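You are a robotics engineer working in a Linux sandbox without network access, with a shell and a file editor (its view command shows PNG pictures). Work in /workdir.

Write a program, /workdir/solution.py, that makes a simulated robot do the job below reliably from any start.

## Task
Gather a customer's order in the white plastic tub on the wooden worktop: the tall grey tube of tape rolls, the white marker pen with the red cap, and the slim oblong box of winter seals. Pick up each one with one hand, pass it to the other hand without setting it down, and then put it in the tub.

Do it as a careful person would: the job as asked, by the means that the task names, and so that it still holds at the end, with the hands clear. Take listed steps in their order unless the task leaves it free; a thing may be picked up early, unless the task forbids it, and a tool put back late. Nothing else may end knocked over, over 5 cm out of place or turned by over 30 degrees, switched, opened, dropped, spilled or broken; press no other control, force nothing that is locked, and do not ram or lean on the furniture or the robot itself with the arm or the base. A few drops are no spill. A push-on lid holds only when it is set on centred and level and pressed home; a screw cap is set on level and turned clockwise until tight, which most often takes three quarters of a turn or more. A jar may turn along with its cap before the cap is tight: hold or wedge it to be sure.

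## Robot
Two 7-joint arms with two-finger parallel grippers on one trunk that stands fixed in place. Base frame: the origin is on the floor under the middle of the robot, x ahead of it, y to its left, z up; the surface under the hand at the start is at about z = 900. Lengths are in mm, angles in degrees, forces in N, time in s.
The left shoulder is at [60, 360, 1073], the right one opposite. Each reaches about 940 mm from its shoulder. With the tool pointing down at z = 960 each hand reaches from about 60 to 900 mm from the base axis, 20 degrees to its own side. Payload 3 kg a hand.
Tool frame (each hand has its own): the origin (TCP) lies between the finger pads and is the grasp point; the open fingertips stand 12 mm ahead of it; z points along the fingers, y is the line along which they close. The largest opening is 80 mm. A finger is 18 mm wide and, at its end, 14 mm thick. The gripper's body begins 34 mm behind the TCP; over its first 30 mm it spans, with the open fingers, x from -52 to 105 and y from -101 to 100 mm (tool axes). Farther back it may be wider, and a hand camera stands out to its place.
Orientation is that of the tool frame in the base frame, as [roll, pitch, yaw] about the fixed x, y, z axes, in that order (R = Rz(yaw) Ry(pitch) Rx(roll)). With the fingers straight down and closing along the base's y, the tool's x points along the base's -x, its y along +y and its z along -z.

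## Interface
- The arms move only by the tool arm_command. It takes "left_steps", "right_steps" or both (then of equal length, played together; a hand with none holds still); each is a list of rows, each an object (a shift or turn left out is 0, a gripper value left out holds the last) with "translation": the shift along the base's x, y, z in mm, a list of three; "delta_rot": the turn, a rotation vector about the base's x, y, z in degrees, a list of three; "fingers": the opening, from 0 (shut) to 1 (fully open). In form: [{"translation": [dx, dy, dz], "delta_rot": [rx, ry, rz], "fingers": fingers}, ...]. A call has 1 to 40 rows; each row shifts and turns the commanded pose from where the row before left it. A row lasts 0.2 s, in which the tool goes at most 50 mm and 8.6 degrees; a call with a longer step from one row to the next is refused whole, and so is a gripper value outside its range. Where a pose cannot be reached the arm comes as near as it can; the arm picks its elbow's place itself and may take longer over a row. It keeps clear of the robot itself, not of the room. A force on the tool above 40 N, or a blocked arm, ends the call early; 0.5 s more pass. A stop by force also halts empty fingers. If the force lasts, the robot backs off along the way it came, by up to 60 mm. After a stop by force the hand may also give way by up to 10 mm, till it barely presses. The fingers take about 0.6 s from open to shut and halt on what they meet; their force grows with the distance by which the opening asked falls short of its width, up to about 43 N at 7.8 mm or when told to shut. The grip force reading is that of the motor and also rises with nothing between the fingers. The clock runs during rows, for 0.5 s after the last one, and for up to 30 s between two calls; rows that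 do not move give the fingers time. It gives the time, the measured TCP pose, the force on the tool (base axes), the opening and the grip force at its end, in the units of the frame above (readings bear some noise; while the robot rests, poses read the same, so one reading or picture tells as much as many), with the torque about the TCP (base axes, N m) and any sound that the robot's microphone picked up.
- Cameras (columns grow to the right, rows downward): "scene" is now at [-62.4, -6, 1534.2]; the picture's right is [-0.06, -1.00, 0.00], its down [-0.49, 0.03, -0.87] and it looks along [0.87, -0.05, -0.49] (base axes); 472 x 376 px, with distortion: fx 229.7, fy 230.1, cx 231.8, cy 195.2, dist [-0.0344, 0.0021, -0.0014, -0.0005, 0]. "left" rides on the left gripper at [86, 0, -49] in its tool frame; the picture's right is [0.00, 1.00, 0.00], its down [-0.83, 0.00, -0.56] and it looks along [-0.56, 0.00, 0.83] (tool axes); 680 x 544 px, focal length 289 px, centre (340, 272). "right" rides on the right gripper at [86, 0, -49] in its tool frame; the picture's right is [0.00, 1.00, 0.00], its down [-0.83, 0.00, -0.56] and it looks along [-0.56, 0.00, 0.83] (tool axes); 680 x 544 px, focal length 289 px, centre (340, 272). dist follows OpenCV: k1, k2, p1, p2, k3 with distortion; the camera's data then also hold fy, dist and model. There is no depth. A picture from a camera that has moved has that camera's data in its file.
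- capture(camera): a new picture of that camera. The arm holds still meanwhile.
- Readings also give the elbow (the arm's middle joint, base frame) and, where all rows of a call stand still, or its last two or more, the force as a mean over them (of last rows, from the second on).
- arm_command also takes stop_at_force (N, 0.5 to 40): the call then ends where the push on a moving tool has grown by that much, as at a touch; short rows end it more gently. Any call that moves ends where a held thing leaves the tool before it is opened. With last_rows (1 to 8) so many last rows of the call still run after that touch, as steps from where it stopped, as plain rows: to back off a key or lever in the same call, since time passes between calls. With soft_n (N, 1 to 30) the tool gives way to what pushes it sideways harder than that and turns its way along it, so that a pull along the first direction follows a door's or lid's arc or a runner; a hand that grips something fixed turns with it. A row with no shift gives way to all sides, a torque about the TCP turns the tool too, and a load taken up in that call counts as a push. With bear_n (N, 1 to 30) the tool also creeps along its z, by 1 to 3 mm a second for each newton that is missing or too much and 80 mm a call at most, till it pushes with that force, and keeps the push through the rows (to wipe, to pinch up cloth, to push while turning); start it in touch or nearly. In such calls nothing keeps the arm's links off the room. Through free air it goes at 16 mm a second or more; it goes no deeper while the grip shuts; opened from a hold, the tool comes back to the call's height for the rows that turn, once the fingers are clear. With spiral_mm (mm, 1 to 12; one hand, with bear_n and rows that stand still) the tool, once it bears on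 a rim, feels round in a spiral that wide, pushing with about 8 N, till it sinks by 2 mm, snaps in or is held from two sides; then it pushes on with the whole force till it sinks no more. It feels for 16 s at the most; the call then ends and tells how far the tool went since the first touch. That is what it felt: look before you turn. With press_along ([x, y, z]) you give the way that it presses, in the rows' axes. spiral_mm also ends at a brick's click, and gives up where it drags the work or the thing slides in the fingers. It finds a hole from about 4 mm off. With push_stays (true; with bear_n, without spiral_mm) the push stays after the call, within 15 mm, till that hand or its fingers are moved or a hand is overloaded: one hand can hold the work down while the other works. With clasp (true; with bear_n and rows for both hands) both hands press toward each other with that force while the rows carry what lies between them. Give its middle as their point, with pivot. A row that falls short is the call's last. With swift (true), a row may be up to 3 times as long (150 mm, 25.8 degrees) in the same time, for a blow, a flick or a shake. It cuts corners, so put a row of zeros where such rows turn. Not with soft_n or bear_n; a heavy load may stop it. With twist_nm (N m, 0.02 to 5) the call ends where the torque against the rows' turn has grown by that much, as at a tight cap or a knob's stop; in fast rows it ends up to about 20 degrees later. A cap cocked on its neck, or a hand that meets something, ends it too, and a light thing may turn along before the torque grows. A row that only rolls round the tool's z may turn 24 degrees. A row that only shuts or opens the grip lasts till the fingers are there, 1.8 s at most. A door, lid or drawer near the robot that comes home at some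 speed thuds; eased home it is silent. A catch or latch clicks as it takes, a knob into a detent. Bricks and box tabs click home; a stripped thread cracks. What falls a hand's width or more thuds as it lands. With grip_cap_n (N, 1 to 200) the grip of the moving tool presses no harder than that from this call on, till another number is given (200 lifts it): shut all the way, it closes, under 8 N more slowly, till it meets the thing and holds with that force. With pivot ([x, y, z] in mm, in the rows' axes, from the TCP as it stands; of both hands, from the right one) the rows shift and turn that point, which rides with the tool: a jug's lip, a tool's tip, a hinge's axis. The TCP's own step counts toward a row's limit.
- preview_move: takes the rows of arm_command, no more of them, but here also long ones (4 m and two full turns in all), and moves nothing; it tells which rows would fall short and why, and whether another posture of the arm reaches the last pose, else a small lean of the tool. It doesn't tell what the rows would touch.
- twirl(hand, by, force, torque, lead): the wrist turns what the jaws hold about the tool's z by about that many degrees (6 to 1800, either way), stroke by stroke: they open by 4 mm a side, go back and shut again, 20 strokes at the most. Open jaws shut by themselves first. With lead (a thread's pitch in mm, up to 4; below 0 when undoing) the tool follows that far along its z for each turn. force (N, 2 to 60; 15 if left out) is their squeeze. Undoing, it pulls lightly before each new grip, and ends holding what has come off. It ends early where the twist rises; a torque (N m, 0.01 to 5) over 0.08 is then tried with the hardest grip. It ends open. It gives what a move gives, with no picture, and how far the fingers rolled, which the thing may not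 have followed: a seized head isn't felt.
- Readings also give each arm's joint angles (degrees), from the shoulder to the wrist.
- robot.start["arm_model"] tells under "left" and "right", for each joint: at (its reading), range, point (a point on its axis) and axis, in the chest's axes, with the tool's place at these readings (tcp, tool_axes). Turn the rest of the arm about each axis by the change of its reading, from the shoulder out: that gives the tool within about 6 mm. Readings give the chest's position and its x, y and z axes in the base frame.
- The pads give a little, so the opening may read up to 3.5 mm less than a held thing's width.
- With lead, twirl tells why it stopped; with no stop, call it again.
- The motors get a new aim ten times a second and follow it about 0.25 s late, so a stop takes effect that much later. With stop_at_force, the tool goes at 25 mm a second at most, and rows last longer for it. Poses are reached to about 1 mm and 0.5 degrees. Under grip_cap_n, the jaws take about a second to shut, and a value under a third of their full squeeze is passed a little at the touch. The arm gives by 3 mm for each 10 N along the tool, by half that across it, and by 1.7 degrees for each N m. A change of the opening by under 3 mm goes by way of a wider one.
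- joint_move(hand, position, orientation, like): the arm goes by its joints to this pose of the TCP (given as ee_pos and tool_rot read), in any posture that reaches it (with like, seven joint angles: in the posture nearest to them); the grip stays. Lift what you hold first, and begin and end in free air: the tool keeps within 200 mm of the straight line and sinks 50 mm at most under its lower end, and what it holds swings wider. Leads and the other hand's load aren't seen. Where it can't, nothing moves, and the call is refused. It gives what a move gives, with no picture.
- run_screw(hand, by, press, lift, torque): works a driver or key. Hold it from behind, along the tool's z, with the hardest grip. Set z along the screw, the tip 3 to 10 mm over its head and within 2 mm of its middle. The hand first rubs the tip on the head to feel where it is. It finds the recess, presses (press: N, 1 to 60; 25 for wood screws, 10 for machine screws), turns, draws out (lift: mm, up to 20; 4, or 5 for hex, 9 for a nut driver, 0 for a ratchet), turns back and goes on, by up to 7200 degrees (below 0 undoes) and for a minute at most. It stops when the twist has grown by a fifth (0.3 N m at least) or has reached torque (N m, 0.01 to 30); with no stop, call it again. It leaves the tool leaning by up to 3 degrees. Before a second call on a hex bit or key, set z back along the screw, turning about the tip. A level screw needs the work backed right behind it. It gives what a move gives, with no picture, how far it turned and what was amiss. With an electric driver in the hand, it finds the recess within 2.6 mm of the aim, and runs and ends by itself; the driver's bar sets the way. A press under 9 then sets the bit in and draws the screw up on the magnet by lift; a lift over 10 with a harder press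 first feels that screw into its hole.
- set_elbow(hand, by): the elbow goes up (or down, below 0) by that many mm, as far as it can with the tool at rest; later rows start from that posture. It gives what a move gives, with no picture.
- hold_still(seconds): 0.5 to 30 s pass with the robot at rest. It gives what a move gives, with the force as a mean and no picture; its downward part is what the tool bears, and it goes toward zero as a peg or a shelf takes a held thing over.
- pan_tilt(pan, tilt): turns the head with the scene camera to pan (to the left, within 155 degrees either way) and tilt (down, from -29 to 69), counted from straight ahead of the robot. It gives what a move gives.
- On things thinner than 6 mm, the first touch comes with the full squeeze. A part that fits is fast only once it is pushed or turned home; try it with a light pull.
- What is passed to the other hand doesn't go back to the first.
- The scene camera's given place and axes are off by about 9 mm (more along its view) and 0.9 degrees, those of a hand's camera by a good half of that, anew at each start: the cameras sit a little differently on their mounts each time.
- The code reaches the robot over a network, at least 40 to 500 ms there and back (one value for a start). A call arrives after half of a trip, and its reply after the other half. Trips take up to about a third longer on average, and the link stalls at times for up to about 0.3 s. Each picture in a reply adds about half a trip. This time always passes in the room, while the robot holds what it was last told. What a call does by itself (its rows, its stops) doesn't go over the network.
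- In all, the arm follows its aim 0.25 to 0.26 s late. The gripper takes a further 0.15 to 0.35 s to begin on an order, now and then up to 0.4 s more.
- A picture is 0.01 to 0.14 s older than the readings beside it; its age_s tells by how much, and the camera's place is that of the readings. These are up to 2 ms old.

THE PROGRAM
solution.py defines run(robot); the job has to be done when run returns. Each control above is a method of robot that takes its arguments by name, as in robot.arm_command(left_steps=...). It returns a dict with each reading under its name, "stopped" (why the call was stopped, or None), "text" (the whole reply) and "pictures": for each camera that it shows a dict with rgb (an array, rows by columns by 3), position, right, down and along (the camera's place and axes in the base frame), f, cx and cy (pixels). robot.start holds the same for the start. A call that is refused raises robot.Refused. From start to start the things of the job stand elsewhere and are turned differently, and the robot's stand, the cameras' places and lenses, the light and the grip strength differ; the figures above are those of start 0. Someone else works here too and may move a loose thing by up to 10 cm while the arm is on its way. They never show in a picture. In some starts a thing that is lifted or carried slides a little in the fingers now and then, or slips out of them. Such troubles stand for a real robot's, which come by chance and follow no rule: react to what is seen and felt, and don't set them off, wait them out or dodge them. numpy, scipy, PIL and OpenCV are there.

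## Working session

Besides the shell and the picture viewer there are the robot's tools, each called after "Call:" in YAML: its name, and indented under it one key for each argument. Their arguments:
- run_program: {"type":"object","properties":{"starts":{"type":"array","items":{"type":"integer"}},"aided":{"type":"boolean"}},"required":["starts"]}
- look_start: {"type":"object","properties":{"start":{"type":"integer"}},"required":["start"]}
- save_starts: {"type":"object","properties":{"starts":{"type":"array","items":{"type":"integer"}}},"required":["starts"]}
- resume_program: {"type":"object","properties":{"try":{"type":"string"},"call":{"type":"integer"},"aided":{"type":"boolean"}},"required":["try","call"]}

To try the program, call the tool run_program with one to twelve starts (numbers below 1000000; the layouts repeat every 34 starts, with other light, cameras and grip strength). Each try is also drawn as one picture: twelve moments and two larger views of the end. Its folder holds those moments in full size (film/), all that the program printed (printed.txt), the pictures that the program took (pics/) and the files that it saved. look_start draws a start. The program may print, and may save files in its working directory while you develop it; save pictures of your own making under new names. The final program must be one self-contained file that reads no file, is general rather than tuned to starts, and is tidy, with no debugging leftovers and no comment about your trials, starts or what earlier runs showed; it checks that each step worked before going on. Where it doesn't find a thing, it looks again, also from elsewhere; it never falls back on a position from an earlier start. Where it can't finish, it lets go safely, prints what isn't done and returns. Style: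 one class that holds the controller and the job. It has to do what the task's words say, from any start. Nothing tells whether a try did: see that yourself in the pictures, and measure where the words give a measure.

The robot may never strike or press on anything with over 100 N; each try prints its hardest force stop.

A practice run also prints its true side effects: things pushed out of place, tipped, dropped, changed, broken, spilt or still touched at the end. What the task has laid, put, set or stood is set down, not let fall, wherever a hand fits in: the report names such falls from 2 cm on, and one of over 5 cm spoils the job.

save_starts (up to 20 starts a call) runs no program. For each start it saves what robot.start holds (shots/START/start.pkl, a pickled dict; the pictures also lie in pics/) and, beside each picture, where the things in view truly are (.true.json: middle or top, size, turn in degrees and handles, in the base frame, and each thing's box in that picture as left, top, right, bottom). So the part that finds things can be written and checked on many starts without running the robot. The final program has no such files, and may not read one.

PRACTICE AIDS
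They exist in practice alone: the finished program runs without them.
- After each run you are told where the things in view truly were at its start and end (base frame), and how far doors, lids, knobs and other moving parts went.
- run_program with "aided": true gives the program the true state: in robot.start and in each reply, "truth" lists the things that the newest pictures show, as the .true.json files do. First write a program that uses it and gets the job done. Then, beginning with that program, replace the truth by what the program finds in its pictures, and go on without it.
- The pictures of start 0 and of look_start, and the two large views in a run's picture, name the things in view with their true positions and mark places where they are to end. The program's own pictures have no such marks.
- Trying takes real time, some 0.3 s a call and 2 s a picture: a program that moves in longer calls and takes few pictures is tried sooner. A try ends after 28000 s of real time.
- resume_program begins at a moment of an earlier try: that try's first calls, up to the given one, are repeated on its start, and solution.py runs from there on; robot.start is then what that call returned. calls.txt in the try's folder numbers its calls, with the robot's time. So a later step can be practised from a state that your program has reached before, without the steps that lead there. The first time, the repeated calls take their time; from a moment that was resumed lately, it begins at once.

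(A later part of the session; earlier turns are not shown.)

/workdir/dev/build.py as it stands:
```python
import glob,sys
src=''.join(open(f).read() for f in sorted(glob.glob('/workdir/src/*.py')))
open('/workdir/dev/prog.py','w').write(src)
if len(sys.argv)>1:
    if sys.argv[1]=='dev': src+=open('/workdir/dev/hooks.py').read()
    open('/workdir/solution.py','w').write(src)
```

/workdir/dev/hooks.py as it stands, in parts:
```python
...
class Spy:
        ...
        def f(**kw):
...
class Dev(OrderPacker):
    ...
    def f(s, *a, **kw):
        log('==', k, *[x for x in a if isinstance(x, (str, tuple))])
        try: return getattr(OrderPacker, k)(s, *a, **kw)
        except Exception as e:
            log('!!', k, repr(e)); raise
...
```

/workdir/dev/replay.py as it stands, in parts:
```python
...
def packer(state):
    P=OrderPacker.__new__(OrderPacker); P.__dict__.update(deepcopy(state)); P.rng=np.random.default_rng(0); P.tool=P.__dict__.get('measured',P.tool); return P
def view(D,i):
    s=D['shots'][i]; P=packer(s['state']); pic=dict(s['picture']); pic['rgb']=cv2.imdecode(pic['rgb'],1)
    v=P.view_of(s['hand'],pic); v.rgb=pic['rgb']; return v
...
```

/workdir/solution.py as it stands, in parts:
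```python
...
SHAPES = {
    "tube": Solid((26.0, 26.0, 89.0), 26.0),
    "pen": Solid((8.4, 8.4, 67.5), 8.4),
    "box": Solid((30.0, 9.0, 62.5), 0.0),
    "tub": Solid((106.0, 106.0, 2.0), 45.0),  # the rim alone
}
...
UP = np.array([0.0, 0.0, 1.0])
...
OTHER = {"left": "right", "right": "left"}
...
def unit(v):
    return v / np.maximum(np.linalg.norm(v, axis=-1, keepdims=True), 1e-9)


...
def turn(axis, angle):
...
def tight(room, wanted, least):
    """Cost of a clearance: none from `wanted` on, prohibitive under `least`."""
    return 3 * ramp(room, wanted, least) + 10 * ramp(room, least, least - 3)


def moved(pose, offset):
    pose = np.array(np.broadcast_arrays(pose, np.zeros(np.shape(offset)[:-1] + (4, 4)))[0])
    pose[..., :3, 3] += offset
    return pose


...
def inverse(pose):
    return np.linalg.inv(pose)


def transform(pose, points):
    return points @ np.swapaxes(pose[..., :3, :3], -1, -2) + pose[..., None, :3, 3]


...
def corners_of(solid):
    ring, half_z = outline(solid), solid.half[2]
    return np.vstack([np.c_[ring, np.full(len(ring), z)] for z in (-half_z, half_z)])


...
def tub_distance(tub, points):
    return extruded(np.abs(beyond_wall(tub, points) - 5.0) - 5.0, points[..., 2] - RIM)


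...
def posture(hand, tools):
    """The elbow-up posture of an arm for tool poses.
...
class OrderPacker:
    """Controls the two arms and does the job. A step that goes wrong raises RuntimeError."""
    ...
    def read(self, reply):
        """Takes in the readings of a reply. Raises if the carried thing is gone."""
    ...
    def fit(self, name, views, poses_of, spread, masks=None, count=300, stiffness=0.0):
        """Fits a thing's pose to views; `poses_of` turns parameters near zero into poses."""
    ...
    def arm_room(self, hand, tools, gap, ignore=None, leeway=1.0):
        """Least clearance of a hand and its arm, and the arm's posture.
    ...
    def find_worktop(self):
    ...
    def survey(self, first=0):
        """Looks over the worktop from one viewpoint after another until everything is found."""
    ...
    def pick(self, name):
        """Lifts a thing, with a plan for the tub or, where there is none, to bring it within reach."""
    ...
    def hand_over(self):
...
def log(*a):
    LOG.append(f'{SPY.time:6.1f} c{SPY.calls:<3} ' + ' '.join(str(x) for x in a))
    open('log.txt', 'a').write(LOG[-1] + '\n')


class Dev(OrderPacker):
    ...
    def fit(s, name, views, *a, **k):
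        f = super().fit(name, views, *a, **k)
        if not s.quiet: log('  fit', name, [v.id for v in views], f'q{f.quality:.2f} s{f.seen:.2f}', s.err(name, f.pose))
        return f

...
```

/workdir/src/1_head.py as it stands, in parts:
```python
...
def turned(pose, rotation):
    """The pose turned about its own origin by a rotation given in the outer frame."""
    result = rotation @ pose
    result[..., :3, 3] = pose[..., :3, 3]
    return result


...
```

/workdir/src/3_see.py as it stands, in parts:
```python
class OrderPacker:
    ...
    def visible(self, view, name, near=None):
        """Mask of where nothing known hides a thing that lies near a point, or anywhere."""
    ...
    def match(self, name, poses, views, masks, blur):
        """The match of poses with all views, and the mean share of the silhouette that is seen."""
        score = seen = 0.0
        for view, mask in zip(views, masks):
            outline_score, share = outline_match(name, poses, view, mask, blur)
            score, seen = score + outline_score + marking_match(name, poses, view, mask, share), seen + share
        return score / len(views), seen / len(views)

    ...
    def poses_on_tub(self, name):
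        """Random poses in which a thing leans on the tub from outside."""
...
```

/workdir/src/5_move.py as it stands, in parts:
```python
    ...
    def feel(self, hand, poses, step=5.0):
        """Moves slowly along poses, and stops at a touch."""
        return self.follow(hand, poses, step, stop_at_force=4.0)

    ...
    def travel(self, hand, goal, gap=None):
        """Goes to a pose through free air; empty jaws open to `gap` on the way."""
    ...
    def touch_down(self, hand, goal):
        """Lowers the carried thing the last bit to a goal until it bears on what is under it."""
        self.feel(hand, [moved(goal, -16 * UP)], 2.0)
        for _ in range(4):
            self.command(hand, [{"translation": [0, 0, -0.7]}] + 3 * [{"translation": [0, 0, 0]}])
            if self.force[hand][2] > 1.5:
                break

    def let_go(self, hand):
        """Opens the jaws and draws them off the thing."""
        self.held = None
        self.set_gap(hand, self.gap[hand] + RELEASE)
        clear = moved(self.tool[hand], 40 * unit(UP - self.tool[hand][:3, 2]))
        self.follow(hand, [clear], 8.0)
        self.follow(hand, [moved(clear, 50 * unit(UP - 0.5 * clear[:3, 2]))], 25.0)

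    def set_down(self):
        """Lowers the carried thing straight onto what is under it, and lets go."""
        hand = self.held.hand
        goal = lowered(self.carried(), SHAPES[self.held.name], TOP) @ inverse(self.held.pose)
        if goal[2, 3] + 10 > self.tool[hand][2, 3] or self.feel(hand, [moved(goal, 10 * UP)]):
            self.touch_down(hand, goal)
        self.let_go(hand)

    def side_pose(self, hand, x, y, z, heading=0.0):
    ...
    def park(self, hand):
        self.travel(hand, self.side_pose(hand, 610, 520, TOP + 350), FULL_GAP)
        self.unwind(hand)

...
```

```bash
cd /workdir; export OPENBLAS_NUM_THREADS=1
python3 - <<'EOF'
p='/workdir/src/5_move.py'; s=open(p).read()
old='''            self.touch_down(hand, goal)
        self.let_go(hand)
'''
assert old in s
s=s.replace(old,'''            self.touch_down(hand, moved(goal, -20 * UP))
        self.let_go(hand)
''')
open(p,'w').write(s)
EOF
cat > dev/lean.py <<'EOF'

_do_job = OrderPacker.do_job
def _job(P):
    P.find_worktop(); P.survey(); P.pick('tube'); P.hand_over()
    hand, tub, solid = P.held.hand, P.places['tub'], SHAPES['tube']
    P.park(OTHER[hand])
    poses = P.poses_on_tub('tube')
    gap = tub_distance(tub, transform(poses, np.outer(np.linspace(-1, 1, 31) * 89, UP))).min(axis=1) - 26
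    poses = poses[(gap > 1) & (gap < 5) & (np.abs(poses[:, 2, 2] - 0.85) < 0.06)]
    local = inverse(tub) @ poses
    way = unit(local[:, :2, 2])
    poses = poses[(np.abs(way).max(axis=1) > 0.98) & (np.abs(np.cross(way, local[:, :2, 3])) < 35)]
    poses = (poses[:, None] @ turn('y', 180) @ turn('z', np.arange(0, 360, 20.0))).reshape(-1, 4, 4)
    tools = poses @ inverse(P.held.pose)
    room, arm = P.arm_room(hand, tools, 80.0)
    others = copy(P); others.places = {k: v for k, v in P.places.items() if k != 'tub'}
    load = others.room(transform(poses, corners_of(solid))).min(axis=1)
    cost = arm.strain + arm.roll_strain + tight(room, 20, 6) + tight(load, 60, 20) + posture(OTHER[hand], tools).strain.clip(0, 20) / 5
    tool = tools[cost.argmin()]; log('LEAN', len(tools), cost.min(), poses[cost.argmin()][:3, 2:].T)
    P.travel(hand, moved(tool, 50 * UP)); P.feel(hand, [moved(tool, 10 * UP)]); P.touch_down(hand, tool); P.let_go(hand)
    _do_job(P)
Dev.do_job = _job
EOF
python3 dev/build.py dev; cat dev/lean.py >> solution.py; python3 -c "import ast;ast.parse(open('solution.py').read())"
```

```text
(no output)
```

Call:
run_program:
  starts: [81]
  aided: true

```text
start 81: the program ran to its end; ended at 915 s after 567 calls; force stops 0; side effects: none; picture: runs/030_start81/film.png
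truly, at the start (base frame, mm): tape tube middle [834.0, -21.0, 989.0], turned 61.0 degrees; white tub middle [639.0, 176.0, 955.0], turned 11.0 degrees; marker pen middle [585.0, -136.0, 909.0], turned 57.0 degrees; half-size winter seal box middle [900.0, -210.0, 930.0], turned -63.0 degrees
truly, at the end (base frame, mm): white tub middle [639.0, 176.0, 955.0], turned 11.0 degrees; marker pen middle [559.0, 231.0, 971.0], turned -37.0 degrees; half-size winter seal box middle [625.0, 135.0, 966.0], turned -17.0 degrees
truly, parts that move: top drawer slides from 0 (shut) to 475 (open) mm: 0 at the start, 0 to 0 on the way, 0 at the end; second drawer slides from 0 (shut) to 475 (open) mm: 0 at the start, 0 to 0 on the way, 0 at the end; third drawer slides from 0 (shut) to 475 (open) mm: 0 at the start, 0 to 0 on the way, 0 at the end
Setback with the box: the box slipped out.
Setback with the box: the box had to be drawn out first.
Not done: the tube is not in the tub.
Done: the pen was passed and is in the tub.
Done: the box was passed and is in the tub.
time 914.9 pics 131 calls 567 cpu 187
```

```bash
cd /workdir; grep -v "try \|near " runs/030_start81/log.txt | head -70 | cut -c1-200
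```

```text
   0.0 c0   == survey
   5.0 c7   search tub [2, 3] L1.73 q0.88 s0.82 [ 640.3  176.7 1008. ] err [1.3 0.7 0. ] 0
   5.0 c7   search tube [2, 3] L1.49 q0.60 s0.94 [834.6 -20.7 989. ] err [0.6 0.3 0. ] 0
   5.0 c7   search pen [2, 3] L1.75 q0.90 s0.94 [ 585.7 -135.   908.6] err [ 0.7  1.  -0.4] -0
   5.0 c7   search box [2, 3] L1.63 q0.76 s1.00 [ 902.4 -209.9  930. ] err [2.4 0.1 0. ] 0
   5.0 c7   search tube [2, 3] L1.49 q0.60 s0.94 [834.6 -20.8 989. ] err [0.6 0.2 0. ] 0
   5.0 c7   search box [2, 3] L1.62 q0.76 s1.00 [ 902.3 -209.8  930. ] err [2.3 0.2 0. ] 0
   5.0 c7   search tube [2, 3] L1.49 q0.60 s0.94 [834.6 -20.7 989. ] err [0.6 0.3 0. ] 0
   5.0 c7   == pick tube
   5.0 c7   packing tube right 1.5 0.1 [ 54.  -33.6  -0.5   1.4  -1.5  -1.6  17.1   3.9]
  19.7 c13    fit box [4] q0.86 s0.68 err [1.8 0.8 0. ] 0
  19.7 c13    fit tube [4] q0.51 s0.87 err [2.3 1.3 0. ] 0
  27.2 c17  gap right 0 -> 52.0 F [-1.1, 0.5, -0.2] at [ 836.6  -20.1 1061.3]
  29.8 c20    fit tube [5] q0.73 s0.73 err [ 4.3  2.3 -3.4] 2
  29.8 c20    fit tube [5] q0.70 s0.79 err [  6.8   3.4 -20.8] 1 BIG
  29.8 c20  hold True change [-2.  -0.2  4.4] [-0.2  1.7 -0.2]
  29.8 c20  == hand_over
  29.8 c20  plan_pass 2.8 [ 727.7 -289.1 1014.1] [ -1.2  98.5 -17.3] [ 723.8 -148.4 1056.8] [  1.8 -95.7 -29. ]
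  45.7 c27    fit tube [6, 7] q0.62 s0.90 err [-0.2  1.4 -3.3] -3
  45.7 c27    fit tube [6, 7] q0.62 s0.90 err [ 0.1  0.9 -1.2] -1
  45.7 c27  hold True change [-2.  -0.3 -2. ] [-0.1  1.1  0.3]
  52.2 c32    fit tube [8, 9] q0.66 s0.87 err [ 0.1  1.2 -3.3] -1
  52.2 c32    fit tube [8, 9] q0.66 s0.86 err [-0.   1.1 -2.8] -1
  52.2 c32  hold True change [ 1.7  0.  -1.3] [-0.3 -1.6 -0.1]
  55.1 c33  gap left 0 -> 52.0 F [-0.6, 0.5, 1.6] at [ 722.  -154.6 1058.8]
  56.5 c34  gap right 76 -> 75.7 F [-0.5, -0.8, -0.4] at [ 726.2 -290.2 1013.8]
  63.9 c37  LEAN 756 0.12340085625459611 [[ -0.4   0.   -0.9]
 [495.3 156.  991.4]]
  70.6 c40  touch from [ 523.4  154.2 1067.3] goal [ 523.6  154.2 1056.7]
  80.2 c45  touched at [ -0.   -0.1 -18.6] F [ 0.   0.3 -2.3] M [0.02, -0.03, 0.0]
  81.6 c46  gap left 76 -> 75.9 F [1.0, -0.8, 0.5] at [ 523.7  154.1 1038.2]
  84.8 c48  == survey
  91.2 c55    fit tub [10, 11] q0.90 s0.82 err [1.1 0.6 0. ] 0
  91.2 c55  search tube [10, 11] L0.97 q0.37 s1.00 [ 917.9 -232.8  926. ] err [ 783.9 -399.8  854. ] 0 BIG
  91.2 c55  search pen [10, 11] L1.76 q0.92 s0.92 [ 585.5 -135.1  908.6] err [ 0.5  0.9 -0.4] -0
  91.2 c55  search box [10, 11] L1.62 q0.76 s1.00 [ 902.2 -210.   930. ] err [2.2 0.  0. ] -0
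  91.2 c55  search tube [10, 11] L0.96 q0.37 s1.00 [ 917.9 -233.1  926. ] err [ 783.9 -400.1  854. ] 0 BIG
  91.2 c55  search box [10, 11] L1.62 q0.76 s1.00 [ 902.  -209.9  930. ] err [2.  0.1 0. ] -0
  91.2 c55  search tube [10, 11] none
 104.7 c62    fit tub [12, 13] q0.59 s0.71 err [0.9 0.1 0. ] -1
 104.7 c62    fit pen [12, 13] q0.75 s0.79 err [-2.  -0.4 -0.4] -0
 104.7 c62    fit box [12, 13] q0.80 s0.50 err [2.5 4.4 0. ] 0
 104.7 c62  search tube [12, 13] none
 115.0 c69    fit tub [14, 15] q0.82 s0.91 err [1.9 0.8 0. ] 0
 115.0 c69    fit pen [14, 15] q0.92 s0.94 err [ 0.8  0.5 -0.4] -0
 115.0 c69    fit box [14, 15] q0.76 s0.87 err [3.7 0.2 0. ] -1
 115.0 c69  search tube [14, 15] none
 123.5 c76    fit tub [16, 17] q0.95 s0.47 err [1.3 0.3 0. ] 0
 123.5 c76    fit pen [16, 17] q0.76 s0.50 err [-0.3  0.5 -0.4] 0
 123.5 c76    fit box [16, 17] q0.77 s0.62 err [ 2.2 -0.5  0. ] 0
 123.5 c76  search tube [16, 17] none
 123.5 c76  == look_into_tub
 140.0 c86  in tub tube [18, 19] none 90 [35.0, 109.0]
 140.0 c86  == survey
 149.1 c93    fit tub [20, 21] q0.87 s0.82 err [1.5 0.5 0. ] -0
 149.1 c93  search tube [20, 21] L0.97 q0.37 s1.00 [ 918.5 -233.   926. ] err [ 784.5 -400.   854. ] 0 BIG
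 149.1 c93  search pen [20, 21] L1.73 q0.89 s0.93 [ 585.7 -134.9  908.6] err [ 0.7  1.1 -0.4] -0
 149.1 c93  search box [20, 21] L1.62 q0.76 s1.00 [ 902.5 -209.8  930. ] err [2.5 0.2 0. ] 0
 149.1 c93  search tube [20, 21] L0.97 q0.37 s1.00 [ 918.3 -232.7  926. ] err [ 784.3 -399.7  854. ] 0 BIG
 149.1 c93  search box [20, 21] L1.62 q0.76 s1.00 [ 902.5 -209.8  930. ] err [2.5 0.2 0. ] 0
 149.1 c93  search tube [20, 21] none
 164.4 c100   fit tub [22, 23] q0.61 s0.75 err [2.8 0.4 0. ] -0
 164.4 c100   fit pen [22, 23] q0.78 s0.79 err [-2.5 -0.6 -0.4] -0
 164.4 c100   fit box [22, 23] q0.80 s0.50 err [2.5 3.9 0. ] 0
 164.4 c100 search tube [22, 23] none
 171.7 c103 set_elbow right 10.979515975849608 [-8.7, -17.4, 26.9, 107.0, 7.7, 88.6, 16.8]
 175.6 c108   fit tub [24, 25] q0.80 s0.91 err [1.8 0.9 0. ] 0
 175.6 c108   fit pen [24, 25] q0.90 s0.94 err [ 0.6  0.9 -0.4] -0
 175.6 c108   fit box [24, 25] q0.76 s0.86 err [3.1 0.7 0. ] -0
 175.6 c108 search tube [24, 25] none
```

View /workdir/runs/030_start81/film.png

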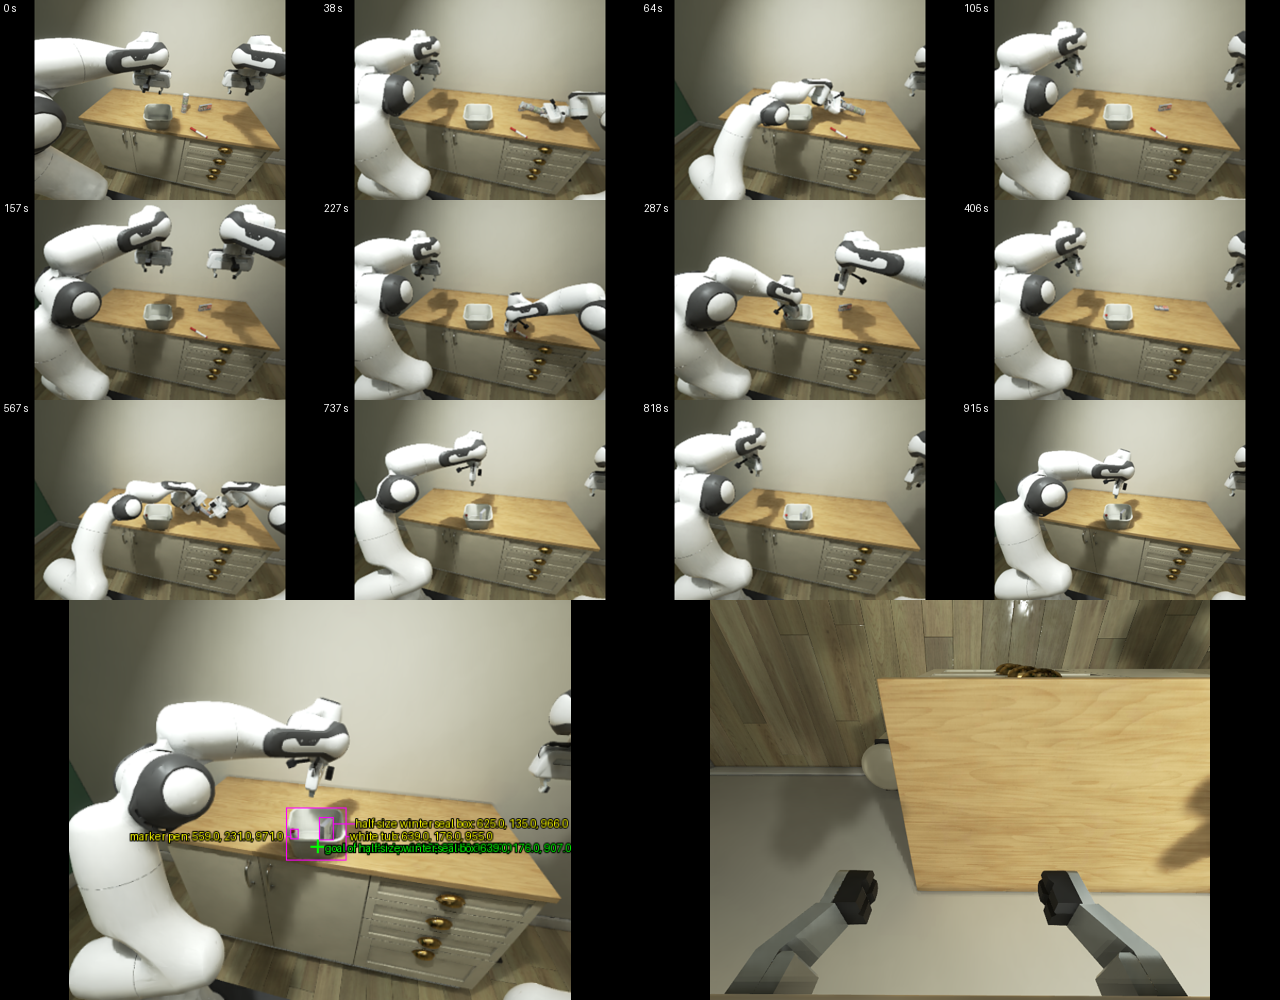

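```bash
cd /workdir; sed -i "s/    local = inverse(tub) @ poses/    poses = poses[poses[:, 0, 3] > P.worktop[0][0] + 110]\n    local = inverse(tub) @ poses/" dev/lean.py; python3 dev/build.py dev; cat dev/lean.py >> solution.py; grep -v "try \|near \|search " runs/030_start81/log.txt | awk '$1>330 && $1<560' | cut -c1-180 | head -60
```

```text
 331.6 c203   fit tub [46, 47] q0.96 s0.47 err [1.2 0.7 0. ] 0
 331.6 c203   fit box [46, 47] q0.78 s0.61 err [ 2.2 -0.7  0. ] 0
 331.6 c203 == look_into_tub
 349.7 c213 in tub tube [48, 49] none 90 [35.0, 109.0]
 349.7 c213 == pick box
 349.7 c213 packing box right 1.3 0.0 [26.9 -1.2 -0.9  0.4 -6.3  1.1 17.9  0.6]
 364.0 c218 set_elbow right 25.790913077676805 [4.8, 43.6, 13.6, 71.4, -24.0, 45.0, -99.9]
 365.2 c220   fit box [50] q0.43 s1.00 err [8.7 6.9 0. ] 0 BIG
 365.2 c220 plan_grasp box right 1.5 [ 891.5 -169.9  941.1] z [ 41.9  -3.1 -90.7]
 369.3 c224   fit box [51] q0.49 s1.00 err [6. 5. 0.] 0 BIG
 376.5 c228 gap right 0 -> 17.3 F [-0.5, 0.1, -0.1] at [ 889.4 -172.6  942.3]
 379.0 c231   fit box [52] q0.94 s0.74 err [-0.4  4.  -3. ] -1
 379.0 c231   fit box [52] q0.94 s0.72 err [ 1.1  1.4 -2.4] -1
 379.0 c231 hold True change [-3.9 -0.8  4.1] [-0.1  0.6 -0.5]
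 379.0 c231 == hand_over
 379.0 c231 plan_pass 2.6 [ 728.5 -247.8  994.2] [ 45.3  65.4 -60.7] [ 723.6 -169.7 1015. ] [ 16.9 -88.5 -43.4]
 384.6 c233 STOP stopped in row 19 (right hand): the held thing left the tool; the commanded pose is now the measured one [[-0.4, -0.1, 0.1]]
 385.8 c234 !! hand_over RuntimeError('the box slipped out')
 385.8 c234 == survey
 394.1 c241   fit tub [53, 54] q0.89 s0.82 err [1.  0.5 0. ] -0
 405.9 c248   fit tub [55, 56] q0.62 s0.72 err [1.7 1.  0. ] -2
 405.9 c248   fit box [55, 56] q0.77 s0.50 err [3.2 6.6 0. ] -0 BIG
 415.9 c253 set_elbow left 8.766841725582026 [-13.9, -18.5, 31.1, 107.3, 9.3, 88.5, 15.7]
 417.1 c256   fit tub [57, 58] q0.81 s0.89 err [1.6 1.1 0. ] 0
 417.1 c256   fit box [57, 58] q0.71 s0.75 err [2.4 1.2 0. ] 2
 425.6 c263   fit tub [59, 60] q0.95 s0.47 err [1.3 0.4 0. ] 0
 425.6 c263   fit box [59, 60] q0.79 s0.75 err [ 3.5 -0.4  0. ] 1
 425.6 c263 == look_into_tub
 443.3 c273 in tub tube [61, 62] none 90 [35.0, 109.0]
 443.3 c273 == pick box
 443.3 c273 packing box right 46.8 0.0 [30.6 12.2 -0.4  0.2 -6.1 -0.7 18.   0.5]
 443.3 c273 plan_grasp box left 617.4 [905.9 -59.3 933. ] z [ 38.5 -51.  -76.9]
 443.3 c273 plan_grasp box right 46.1 [ 914.  -138.6  923.4] z [ 34.6  50.1 -79.3]
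 443.3 c273 == drag box
 459.4 c278 STOP stopped in row 12 (right hand): the force on the tool changed by as much as was asked; the commanded pose now  [[0.7, 0.4, 0.5]]
 465.1 c280 !! pick RuntimeError('the box had to be drawn out first')
 465.1 c280 == survey
 474.4 c287   fit tub [63, 64] q0.67 s0.70 err [ 1.5 -1.4  0. ] -1
 483.4 c290 set_elbow left 10.357875083229146 [-22.8, -20.7, 37.7, 107.3, 12.5, 89.6, 12.9]
 487.3 c295   fit tub [65, 66] q0.80 s0.88 err [1.6 1.1 0. ] -0
 487.3 c295   fit box [65, 66] q0.73 s1.00 err [ 4.2 -1.4  0. ] -0
 496.5 c302   fit tub [67, 68] q0.92 s0.47 err [2.2 0.6 0. ] 0
 496.5 c302   fit box [67, 68] q0.80 s0.81 err [ 2.2 -0.6  0. ] 0
 505.7 c309   fit tub [69, 70] q0.91 s0.82 err [1.2 0.9 0. ] 0
 505.7 c309   fit box [69, 70] q0.76 s1.00 err [ 3.4 -0.6  0. ] -1
 505.7 c309 == look_into_tub
 524.0 c318 set_elbow left 17.423886874390746 [-6.0, 25.4, 31.5, 75.5, -19.2, 96.0, -25.5]
 525.2 c320 in tub tube [71, 72] none 90 [35.0, 109.0]
 525.2 c320 == pick box
 525.2 c320 packing box right 0.1 0.0 [-12.2 -37.9  -0.8   0.4 -11.7   0.5  17.8   0.7]
 538.1 c326   fit box [73] q0.91 s1.00 err [-0.   1.8  0. ] -0
 546.1 c330 gap right 0 -> 58.4 F [-0.2, 0.1, -0.1] at [ 783.6 -200.6  914.8]
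 548.6 c333   fit box [74] q0.84 s0.78 err [ 0.6  4.  -0.4] -0
 548.6 c333   fit box [74] q0.85 s0.77 err [ 0.2  3.5 -0. ] -0
 548.6 c333 hold True change [-2.4 -0.4  1.4] [ 0.  -0.6  0. ]
 548.6 c333 == hand_over
 548.6 c333 plan_pass 6.1 [ 719.8 -208.   992.8] [-17.1  67.5 -71.7] [ 717.1 -135.9 1035.6] [  3.4 -81.2 -58.2]
 553.0 c336 set_elbow right 13.166303337627596 [-16.3, 34.5, 23.9, 88.9, 31.8, 70.2, -103.4]
```

Call:
run_program:
  starts: [81,1009]
  aided: true

```text
start 81: the program ran to its end; ended at 63 s after 38 calls; force stops 0; side effects: none; picture: runs/031_start81/film.png
truly, at the start (base frame, mm): tape tube middle [834.0, -21.0, 989.0], turned 61.0 degrees; white tub middle [639.0, 176.0, 955.0], turned 11.0 degrees; marker pen middle [585.0, -136.0, 909.0], turned 57.0 degrees; half-size winter seal box middle [900.0, -210.0, 930.0], turned -63.0 degrees
truly, at the end (base frame, mm): tape tube middle [721.0, -153.0, 926.0], turned -4.0 degrees; white tub middle [639.0, 176.0, 955.0], turned 11.0 degrees; marker pen middle [585.0, -136.0, 909.0], turned 57.0 degrees; half-size winter seal box middle [900.0, -210.0, 930.0], turned -63.0 degrees; top drawer middle [775.0, -350.0, 779.0], slid to 0.0 (shut 0.0, open 475.0)
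truly, parts that move: top drawer slides from 0 (shut) to 475 (open) mm: 0 at the start, 0 to 0 on the way, 0 at the end; second drawer slides from 0 (shut) to 475 (open) mm: 0 at the start, 0 to 0 on the way, 0 at the end

    self.travel(hand, self.side_pose(hand, 610, 520, TOP + 350), FULL_GAP)
    ~~~~~~~~~~~^^^^^^^^^^^^^^^^^^^^^^^^^^^^^^^^^^^^^^^^^^^^^^^^^^^^^^^^^^^
  File "solution.py", line 1289, in travel
    if self.reachable(hand, path) and not self.follow(hand, path, step, gap):
                                          ~~~~~~~~~~~^^^^^^^^^^^^^^^^^^^^^^^
  File "solution.py", line 1269, in follow
    return all(self.command(hand, rows[k:k + 40], **options) for k in range(0, len(rows), 40))
  File "solution.py", line 1269, in <genexpr>
    return all(self.command(hand, rows[k:k + 40], **options) for k in range(0, len(rows), 40))
               ~~~~~~~~~~~~^^^^^^^^^^^^^^^^^^^^^^^^^^^^^^^^^
  File "solution.py", line 1261, in command
    self.read(reply)
    ~~~~~~~~~^^^^^^^
  File "solution.py", line 497, in read
    raise RuntimeError(f"the {name} slipped out")
RuntimeError: the tube slipped out

time 63.2 pics 8 calls 38 cpu 11

start 1009: the program ran to its end; ended at 36 s after 17 calls; force stops 0; side effects: none; picture: runs/031_start1009/film.png
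truly, at the start (base frame, mm): tape tube middle [588.0, -392.0, 989.0], turned 136.0 degrees; white tub middle [936.0, -58.0, 955.0], turned 23.0 degrees; marker pen middle [536.0, 141.0, 909.0], turned 59.0 degrees; half-size winter seal box middle [804.0, -318.0, 930.0], turned -38.0 degrees
truly, at the end (base frame, mm): tape tube middle [588.0, -392.0, 989.0], turned 136.0 degrees; white tub middle [936.0, -58.0, 955.0], turned 23.0 degrees; marker pen middle [536.0, 141.0, 909.0], turned 59.0 degrees; half-size winter seal box middle [804.0, -318.0, 930.0], turned -38.0 degrees; top drawer middle [725.0, -400.0, 779.0], slid to 0.0 (shut 0.0, open 475.0)
truly, parts that move: top drawer slides from 0 (shut) to 475 (open) mm: 0 at the start, 0 to 0 on the way, 0 at the end
Traceback (most recent call last):
  File "solution.py", line 1754, in run
    P.do_job()
    ~~~~~~~~^^
  File "solution.py", line 1770, in _job
    P.find_worktop(); P.survey(); P.pick('tube'); P.hand_over()
                                  ~~~~~~^^^^^^^^
  File "solution.py", line 1741, in f
    try: return getattr(OrderPacker, k)(s, *a, **kw)
                ~~~~~~~~~~~~~~~~~~~~~~~^^^^^^^^^^^^^
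  File "solution.py", line 1444, in pick
    raise RuntimeError(f"the {name} has been moved out of reach")
RuntimeError: the tube has been moved out of reach

time 35.4 pics 4 calls 17 cpu 20
```

```bash
cd /workdir; export OPENBLAS_NUM_THREADS=1; cat runs/031_start1009/log.txt | head -60 | cut -c1-200; ls -la runs/030_start81; cd dev; python3 replay.py 031_start1009 4; cp ../pics/replay.png ../pics/a.png;  python3 replay.py 030_start81 50 51; python3 -c "
import cv2,numpy as np
cv2.imwrite('/workdir/pics/replay.png',np.vstack([cv2.imread('/workdir/pics/a.png'),cv2.imread('/workdir/pics/replay.png')]))"
```

```text
   0.0 c0   == survey
   4.6 c7   search tub [2, 3] L1.28 q0.56 s0.68 [ 935.3  -55.4 1008. ] err [-0.7  2.6  0. ] 1
   4.6 c7   search tube [2, 3] L1.32 q0.58 s0.50 [ 588.8 -390.1  989. ] err [0.8 1.9 0. ] 0
   4.6 c7   search pen [2, 3] L1.28 q0.62 s0.89 [535.2 141.9 908.6] err [-0.8  0.9 -0.4] 0
   4.6 c7   search box [2, 3] L1.49 q0.65 s1.00 [ 804.5 -316.5  930. ] err [0.5 1.5 0. ] -0
   4.6 c7   search tube [2, 3] L1.32 q0.58 s0.50 [ 588.8 -390.   989. ] err [0.8 2.  0. ] 0
   4.6 c7   search pen [2, 3] L1.30 q0.62 s0.89 [535.3 142.1 908.6] err [-0.7  1.1 -0.4] 0
   4.6 c7   search pen [2, 3] L1.29 q0.60 s0.89 [534.7 142.5 908.6] err [-1.3  1.5 -0.4] -0
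   4.6 c7   == pick tube
   4.6 c7       try grasp tube left 6.9 [ 588.8 -390.  1064.7] z [ 45.4 -56.4 -68.9]
   4.6 c7       try grasp tube right 0.0 [ 588.8 -390.  1058. ] z [  -0.4   -0.  -100. ]
   4.6 c7       try grasp pen left 0.1 [556.3 177.9 915. ] z [ -8.1 -13.2 -98.8]
   4.6 c7       try grasp pen right 0.0 [514.2 108.9 914.8] z [  6.    9.9 -99.3]
   4.6 c7       try grasp box left 200.6 [ 766.  -286.2  943.4] z [ 59.9 -51.3 -61.5]
   4.6 c7       try grasp box right 0.0 [ 776.9 -294.7  939.6] z [ 15.7 -11.9 -98. ]
   4.6 c7       try put tube left 8.7 [-45.6  28.6  -3.5   1.  -16.   40.1  12.4   8.1]
   4.6 c7       try put pen right 5.5 [-84.7  30.5  -9.5   1.1 -25.6  28.1   8.3   3.1]
   4.6 c7       try put box left 62.5 [ -60.9  -38.8  -31.5   -4.5 -129.1  -22.2    6.6   17.8]
   4.6 c7       try put tube left 8.5 [-60.4  22.6  -2.    0.9  19.1  39.8  11.7  10.1]
   4.6 c7       try put pen left 20.7 [-21.3  37.4  -7.   19.8 -40.3  49.9  10.2  16.2]
   4.6 c7       try put box left 63.2 [-74.9 -18.  -30.2  -2.8  31.2  17.2  10.9  12.7]
   4.6 c7       try put tube right 6.3 [-35.7 -20.5  -3.5   0.1  -1.   32.1  14.3   8.3]
   4.6 c7       try put pen right 8.5 [-73.5  26.7  -8.4   3.6 -39.5  42.3  14.1   3.6]
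   4.6 c7       try put box left 8.6 [-23.5  41.5 -18.    3.   13.3  19.7  14.5  10.8]
   4.6 c7       try put tube right 6.2 [-42.7 -10.8  -2.7  -1.1   3.9  31.9  14.    8.5]
   4.6 c7       try put pen left 5.4 [-58.8  25.   -8.4  16.7 -31.6  26.8  14.6   8.3]
   4.6 c7       try put box left 65.6 [-82.8  28.5 -22.5  21.8 -11.2  -1.6  10.7   7.9]
   4.6 c7       try put tube left 8.7 [-56.5  15.8  -3.3   2.7 -28.1  40.4  11.8  11.3]
   4.6 c7       try put pen right 9.1 [-29.1 -74.7  -5.3  -9.2  37.9  42.8   8.3   9.9]
   4.6 c7       try put box left 73.7 [-62.6 -31.1 -33.   -8.4  33.   15.    9.2  16. ]
   4.6 c7       try put tube left 8.3 [-59.5  20.1  -3.1   3.    4.2  34.3  12.6   8.6]
   4.6 c7       try put pen left 19.2 [-23.3  54.7  -2.4  12.6 -29.1  48.8  11.8  17.1]
   4.6 c7       try put box left 70.8 [ 11.5  63.4 -23.3  40.5 -41.2  25.1  10.6  18.6]
   4.6 c7       try put tube right 6.2 [-52.4  10.3  -2.7  -1.3   5.4  31.3  14.3   8.8]
   4.6 c7       try put pen right 6.2 [-84.5  32.9  -7.8   4.4 -33.1  39.7   7.7   5.9]
   4.6 c7       try put box left 58.3 [-30.6  64.6 -14.8  26.  -40.9  19.5  11.2  22.1]
   4.6 c7       try put tube right 6.2 [-36.5 -16.4  -3.7  -1.1   3.1  30.4  14.7   9.2]
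   4.6 c7       try put pen left 4.8 [-53.4  19.5  -8.8  20.4 -36.2  29.3  11.4   7.4]
   4.6 c7       try put box left 40.4 [ 14.6  18.1 -23.1  16.8 -15.2  20.6  10.3  25.8]
   4.6 c7   packing tube left 6.9 6.3 [-35.7 -20.5  -3.5   0.1  -1.   32.1  14.3   8.3]
  31.9 c13    fit box [4] q0.71 s0.98 err [ 3.2 -0.1  0. ] 1
  31.9 c13    near box [4] L1.60 q0.71 s0.98 [ 807.2 -318.7  930. ] err [ 3.2 -0.7  0. ] -0
  31.9 c13    fit tube [4] q0.48 s0.72 err [ 7.1 -9.2  0. ] 0 BIG
  31.9 c13    near tube [4] L1.36 q0.48 s0.72 [ 595.  -401.2  989. ] err [ 7.  -9.2  0. ] 0 BIG
  31.9 c13  plan_grasp tube left 13.3 [ 595.1 -401.2 1065. ] z [ 33.9 -74.2 -57.8]
  35.4 c17    fit tube [5] q0.40 s0.60 err [  8.7 -20.9   0. ] 0 BIG
  35.4 c17    near tube [5] L1.24 q0.40 s0.60 [ 596.7 -412.9  989. ] err [  8.7 -20.9   0. ] 0 BIG
  35.4 c17  plan_grasp tube left 37.9 [ 596.7 -412.9 1064.8] z [ 36.6 -74.7 -55.5]
  35.4 c17  !! pick RuntimeError('the tube has been moved out of reach')
  35.4 c17  Traceback (most recent call last):
  File "solution.py", line 1754, in run
    P.do_job()
    ~~~~~~~~^^
  File "solution.py", line 1770, in _job
    P.find_worktop(); P.survey(); P.pick('tube'); P.hand_over()
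                                  ~~~~~~^^^^^^^^
  File "solution.py", line 1741, in f
    try: return getattr(OrderPacker, k)(s, *a, **kw)
                ~~~~~~~~~~~~~~~~~~~~~~~^^^^^^^^^^^^^
  File "solution.py", line 1444, in pick
total 63440
drwxr-xr-x  4 agent agent     4096 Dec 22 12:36 .
drwxr-xr-x 90 agent agent     4096 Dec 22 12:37 ..
-rw-r--r--  1 agent agent    12951 Jan  1  1970 calls.txt
-rw-r--r--  1 agent agent 63610656 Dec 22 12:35 dump.pkl
drwxr-xr-x  2 agent agent     4096 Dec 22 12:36 film
-rw-r--r--  1 agent agent  1178485 Jan  1  1970 film.png
-rw-r--r--  1 agent agent    28368 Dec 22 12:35 log.txt
drwxr-xr-x  2 agent agent    12288 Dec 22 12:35 pics
-rw-r--r--  1 agent agent      264 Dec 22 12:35 printed.txt
-rw-r--r--  1 agent agent    92447 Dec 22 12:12 solution.py
```

View /workdir/pics/replay.png

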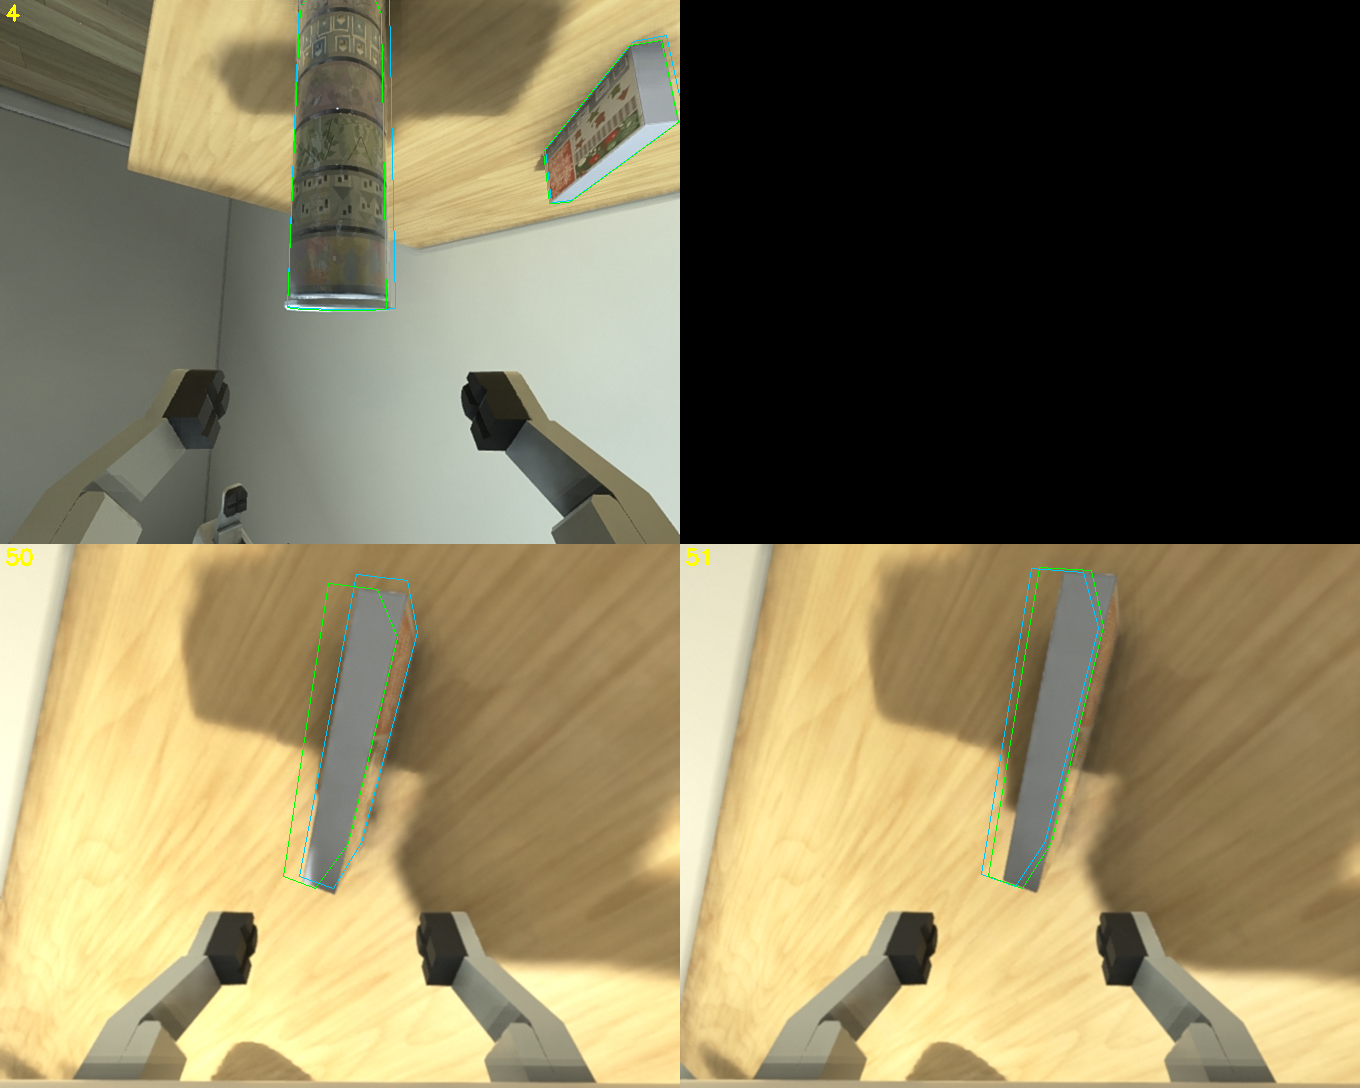

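```bash
cd /workdir/dev; export OPENBLAS_NUM_THREADS=1; ls ../runs/*/dump.pkl | wc -l; cat > t_prior.py <<'EOF'
import sys,glob,time
from replay import *
runs=sorted(glob.glob('/workdir/runs/01[5-9]_*')+glob.glob('/workdir/runs/0[2-9][0-9]_*'))[::-1]
part=int(sys.argv[1]); out=[]; t0=time.time()
for r in runs[part::2]:
    if time.time()-t0>480: break
    try: D=pickle.load(open(r+'/dump.pkl','rb'))
    except Exception: continue
    for e in D['events']:
        if e['kind']!='recheck' or len(e['views'])!=1: continue
        P=packer(e['state']); vs=[view(D,i) for i in e['views']]
        for name,pose in P.places.items():
            t=e['truth'].get(name)
            if name in P.packed or not t or name=='tub': continue
            if unit(vs[0].pose[:3,3]-pose[:3,3])[2]<=0.42: continue
            masks=[P.visible(v,name,pose[:3,3]) for v in vs]
            if P.match(name,pose[None],vs,masks,1.5)[1][0]<0.45: continue
            turns = not (name == "tube" and abs(pose[2, 2]) > 0.9)
            def poses_of(p): return moved(turned(pose, turn("z", p[:, 2] * turns)), p * (1, 1, 0))
            er=lambda p: np.linalg.norm((p[:3,3]-t['centre'])[:2])
            fs=[P.fit(name,vs,poses_of,(5,5,5),masks,stiffness=k) for k in (0,0.01,0.025,0.05)]
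            out.append((r[-14:],e['views'][0],name,er(pose),[er(f.pose) for f in fs],[f.merit for f in fs],[f.quality for f in fs],fs[0].seen))
pickle.dump(out,open(f'/tmp/prior{part}.pkl','wb'))
EOF
(python3 t_prior.py 0 & python3 t_prior.py 1; wait) 2>&1 | tail; python3 - <<'EOF'
import pickle,numpy as np
np.set_printoptions(suppress=True,precision=2,linewidth=200)
o=pickle.load(open('/tmp/prior0.pkl','rb'))+pickle.load(open('/tmp/prior1.pkl','rb'))
print(len(o))
for n in ('tube','pen','box'):
    a=np.array([[x[3]]+x[4] for x in o if x[2]==n and x[3]<15])
    print(n,len(a),'mean',a.mean(0),'p90',np.percentile(a,90,axis=0),'max',a.max(0))
for x in o:
    if max(x[4])>6: print(x[:3],round(x[3],1),np.array(x[4]).round(1),np.array(x[5]),np.array(x[6]),round(x[7],2))
EOF
```

```text
79
228
tube 53 mean [2.87 2.86 2.37 2.19 2.07] p90 [ 6.71 10.96  6.19  4.67  3.19] max [11.75 22.67 15.12 14.07 13.49]
pen 68 mean [2.48 1.74 1.74 1.72 1.69] p90 [3.67 2.87 2.83 2.8  2.76] max [10.11  5.63  5.46  5.64  5.28]
box 100 mean [2.71 2.05 1.88 1.82 1.62] p90 [4.62 3.86 3.64 3.11 2.93] max [11.09 19.09 10.78 10.63  9.99]
('ns/030_start81', 50, 'box') 2.3 [ 1.7 10.8 10.6  1.4] [0.52 0.44 0.44 0.52] [0.5  0.43 0.43 0.51] 1.0
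('ns/030_start81', 51, 'box') 11.1 [7.7 7.8 7.7 7.9] [0.5  0.5  0.51 0.5 ] [0.49 0.49 0.49 0.49] 1.0
('ns/029_start94', 12, 'tube') 21.6 [42.  26.9 23.  22.9] [0.4  0.3  0.3  0.29] [0.39 0.29 0.29 0.29] 1.0
('ns/029_start94', 13, 'tube') 42.1 [39.3 39.3 39.1 39.1] [0.37 0.37 0.37 0.36] [0.36 0.36 0.36 0.35] 1.0
('/025_start1089', 4, 'box') 2.2 [6.4 5.8 2.  1.9] [0.59 0.59 0.6  0.6 ] [0.7  0.72 0.74 0.74] 0.69
('/025_start1055', 14, 'pen') 83.4 [69.5 83.  83.  82.9] [-0.26 -0.27 -0.27 -0.27] [-0.25 -0.26 -0.26 -0.26] 1.0
('/025_start1009', 4, 'tube') 2.0 [11.8  6.1  4.9  3.2] [0.45 0.42 0.4  0.37] [0.5  0.47 0.45 0.41] 0.74
('/025_start1009', 5, 'tube') 11.8 [15.2 15.1 14.1 13.5] [0.34 0.34 0.34 0.33] [0.39 0.4  0.39 0.38] 0.55
('ns/017_start64', 4, 'box') 3.7 [6.2 6.  5.5 4.5] [0.82 0.82 0.82 0.82] [0.87 0.87 0.88 0.88] 0.88
('ns/017_start60', 42, 'box') 75.0 [75.2 69.2 69.4 73.4] [0.11 0.11 0.11 0.08] [0.1  0.11 0.11 0.08] 1.0
('ns/017_start57', 4, 'tube') 1.3 [6.7 6.2 3.6 2. ] [0.43 0.43 0.41 0.39] [0.48 0.48 0.45 0.43] 0.73
('ns/017_start57', 5, 'tube') 11.7 [13.4 13.3 13.  12.7] [0.34 0.34 0.34 0.34] [0.39 0.39 0.39 0.39] 0.57
('/031_start1009', 4, 'tube') 2.1 [11.7  6.6  5.2  3.3] [0.43 0.41 0.4  0.37] [0.48 0.46 0.44 0.4 ] 0.72
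('/031_start1009', 5, 'tube') 11.6 [22.7 14.6 13.8 13.4] [0.35 0.35 0.34 0.34] [0.4  0.4  0.39 0.39] 0.6
('ns/029_start91', 10, 'tube') 1.4 [10.   4.2  3.7  3. ] [0.48 0.46 0.45 0.45] [0.52 0.5  0.5  0.5 ] 0.79
('ns/029_start91', 11, 'tube') 10.1 [11.2 10.7 10.  10. ] [0.42 0.43 0.43 0.43] [0.49 0.5  0.5  0.5 ] 0.67
('/025_start1073', 26, 'box') 1.0 [6.8 7.6 7.5 0.5] [0.57 0.6  0.6  0.52] [0.61 0.65 0.64 0.54] 0.84
('ns/017_start67', 18, 'pen') 99.2 [115.6  88.5  92.7  97.9] [ 0.07  0.1   0.1  -0.24] [ 0.07  0.09  0.09 -0.25] 1.0
('ns/017_start61', 43, 'box') 16.8 [ 5.   5.   7.4 11.6] [0.46 0.45 0.35 0.32] [0.44 0.44 0.34 0.32] 1.0
('ns/017_start53', 24, 'box') 1.3 [10.1  0.8  0.5  0.5] [0.43 0.55 0.56 0.56] [0.45 0.6  0.6  0.6 ] 0.85
('ns/017_start53', 25, 'box') 10.3 [19.1  9.5  9.7 10. ] [0.47 0.41 0.41 0.41] [0.5  0.43 0.42 0.42] 0.81
```

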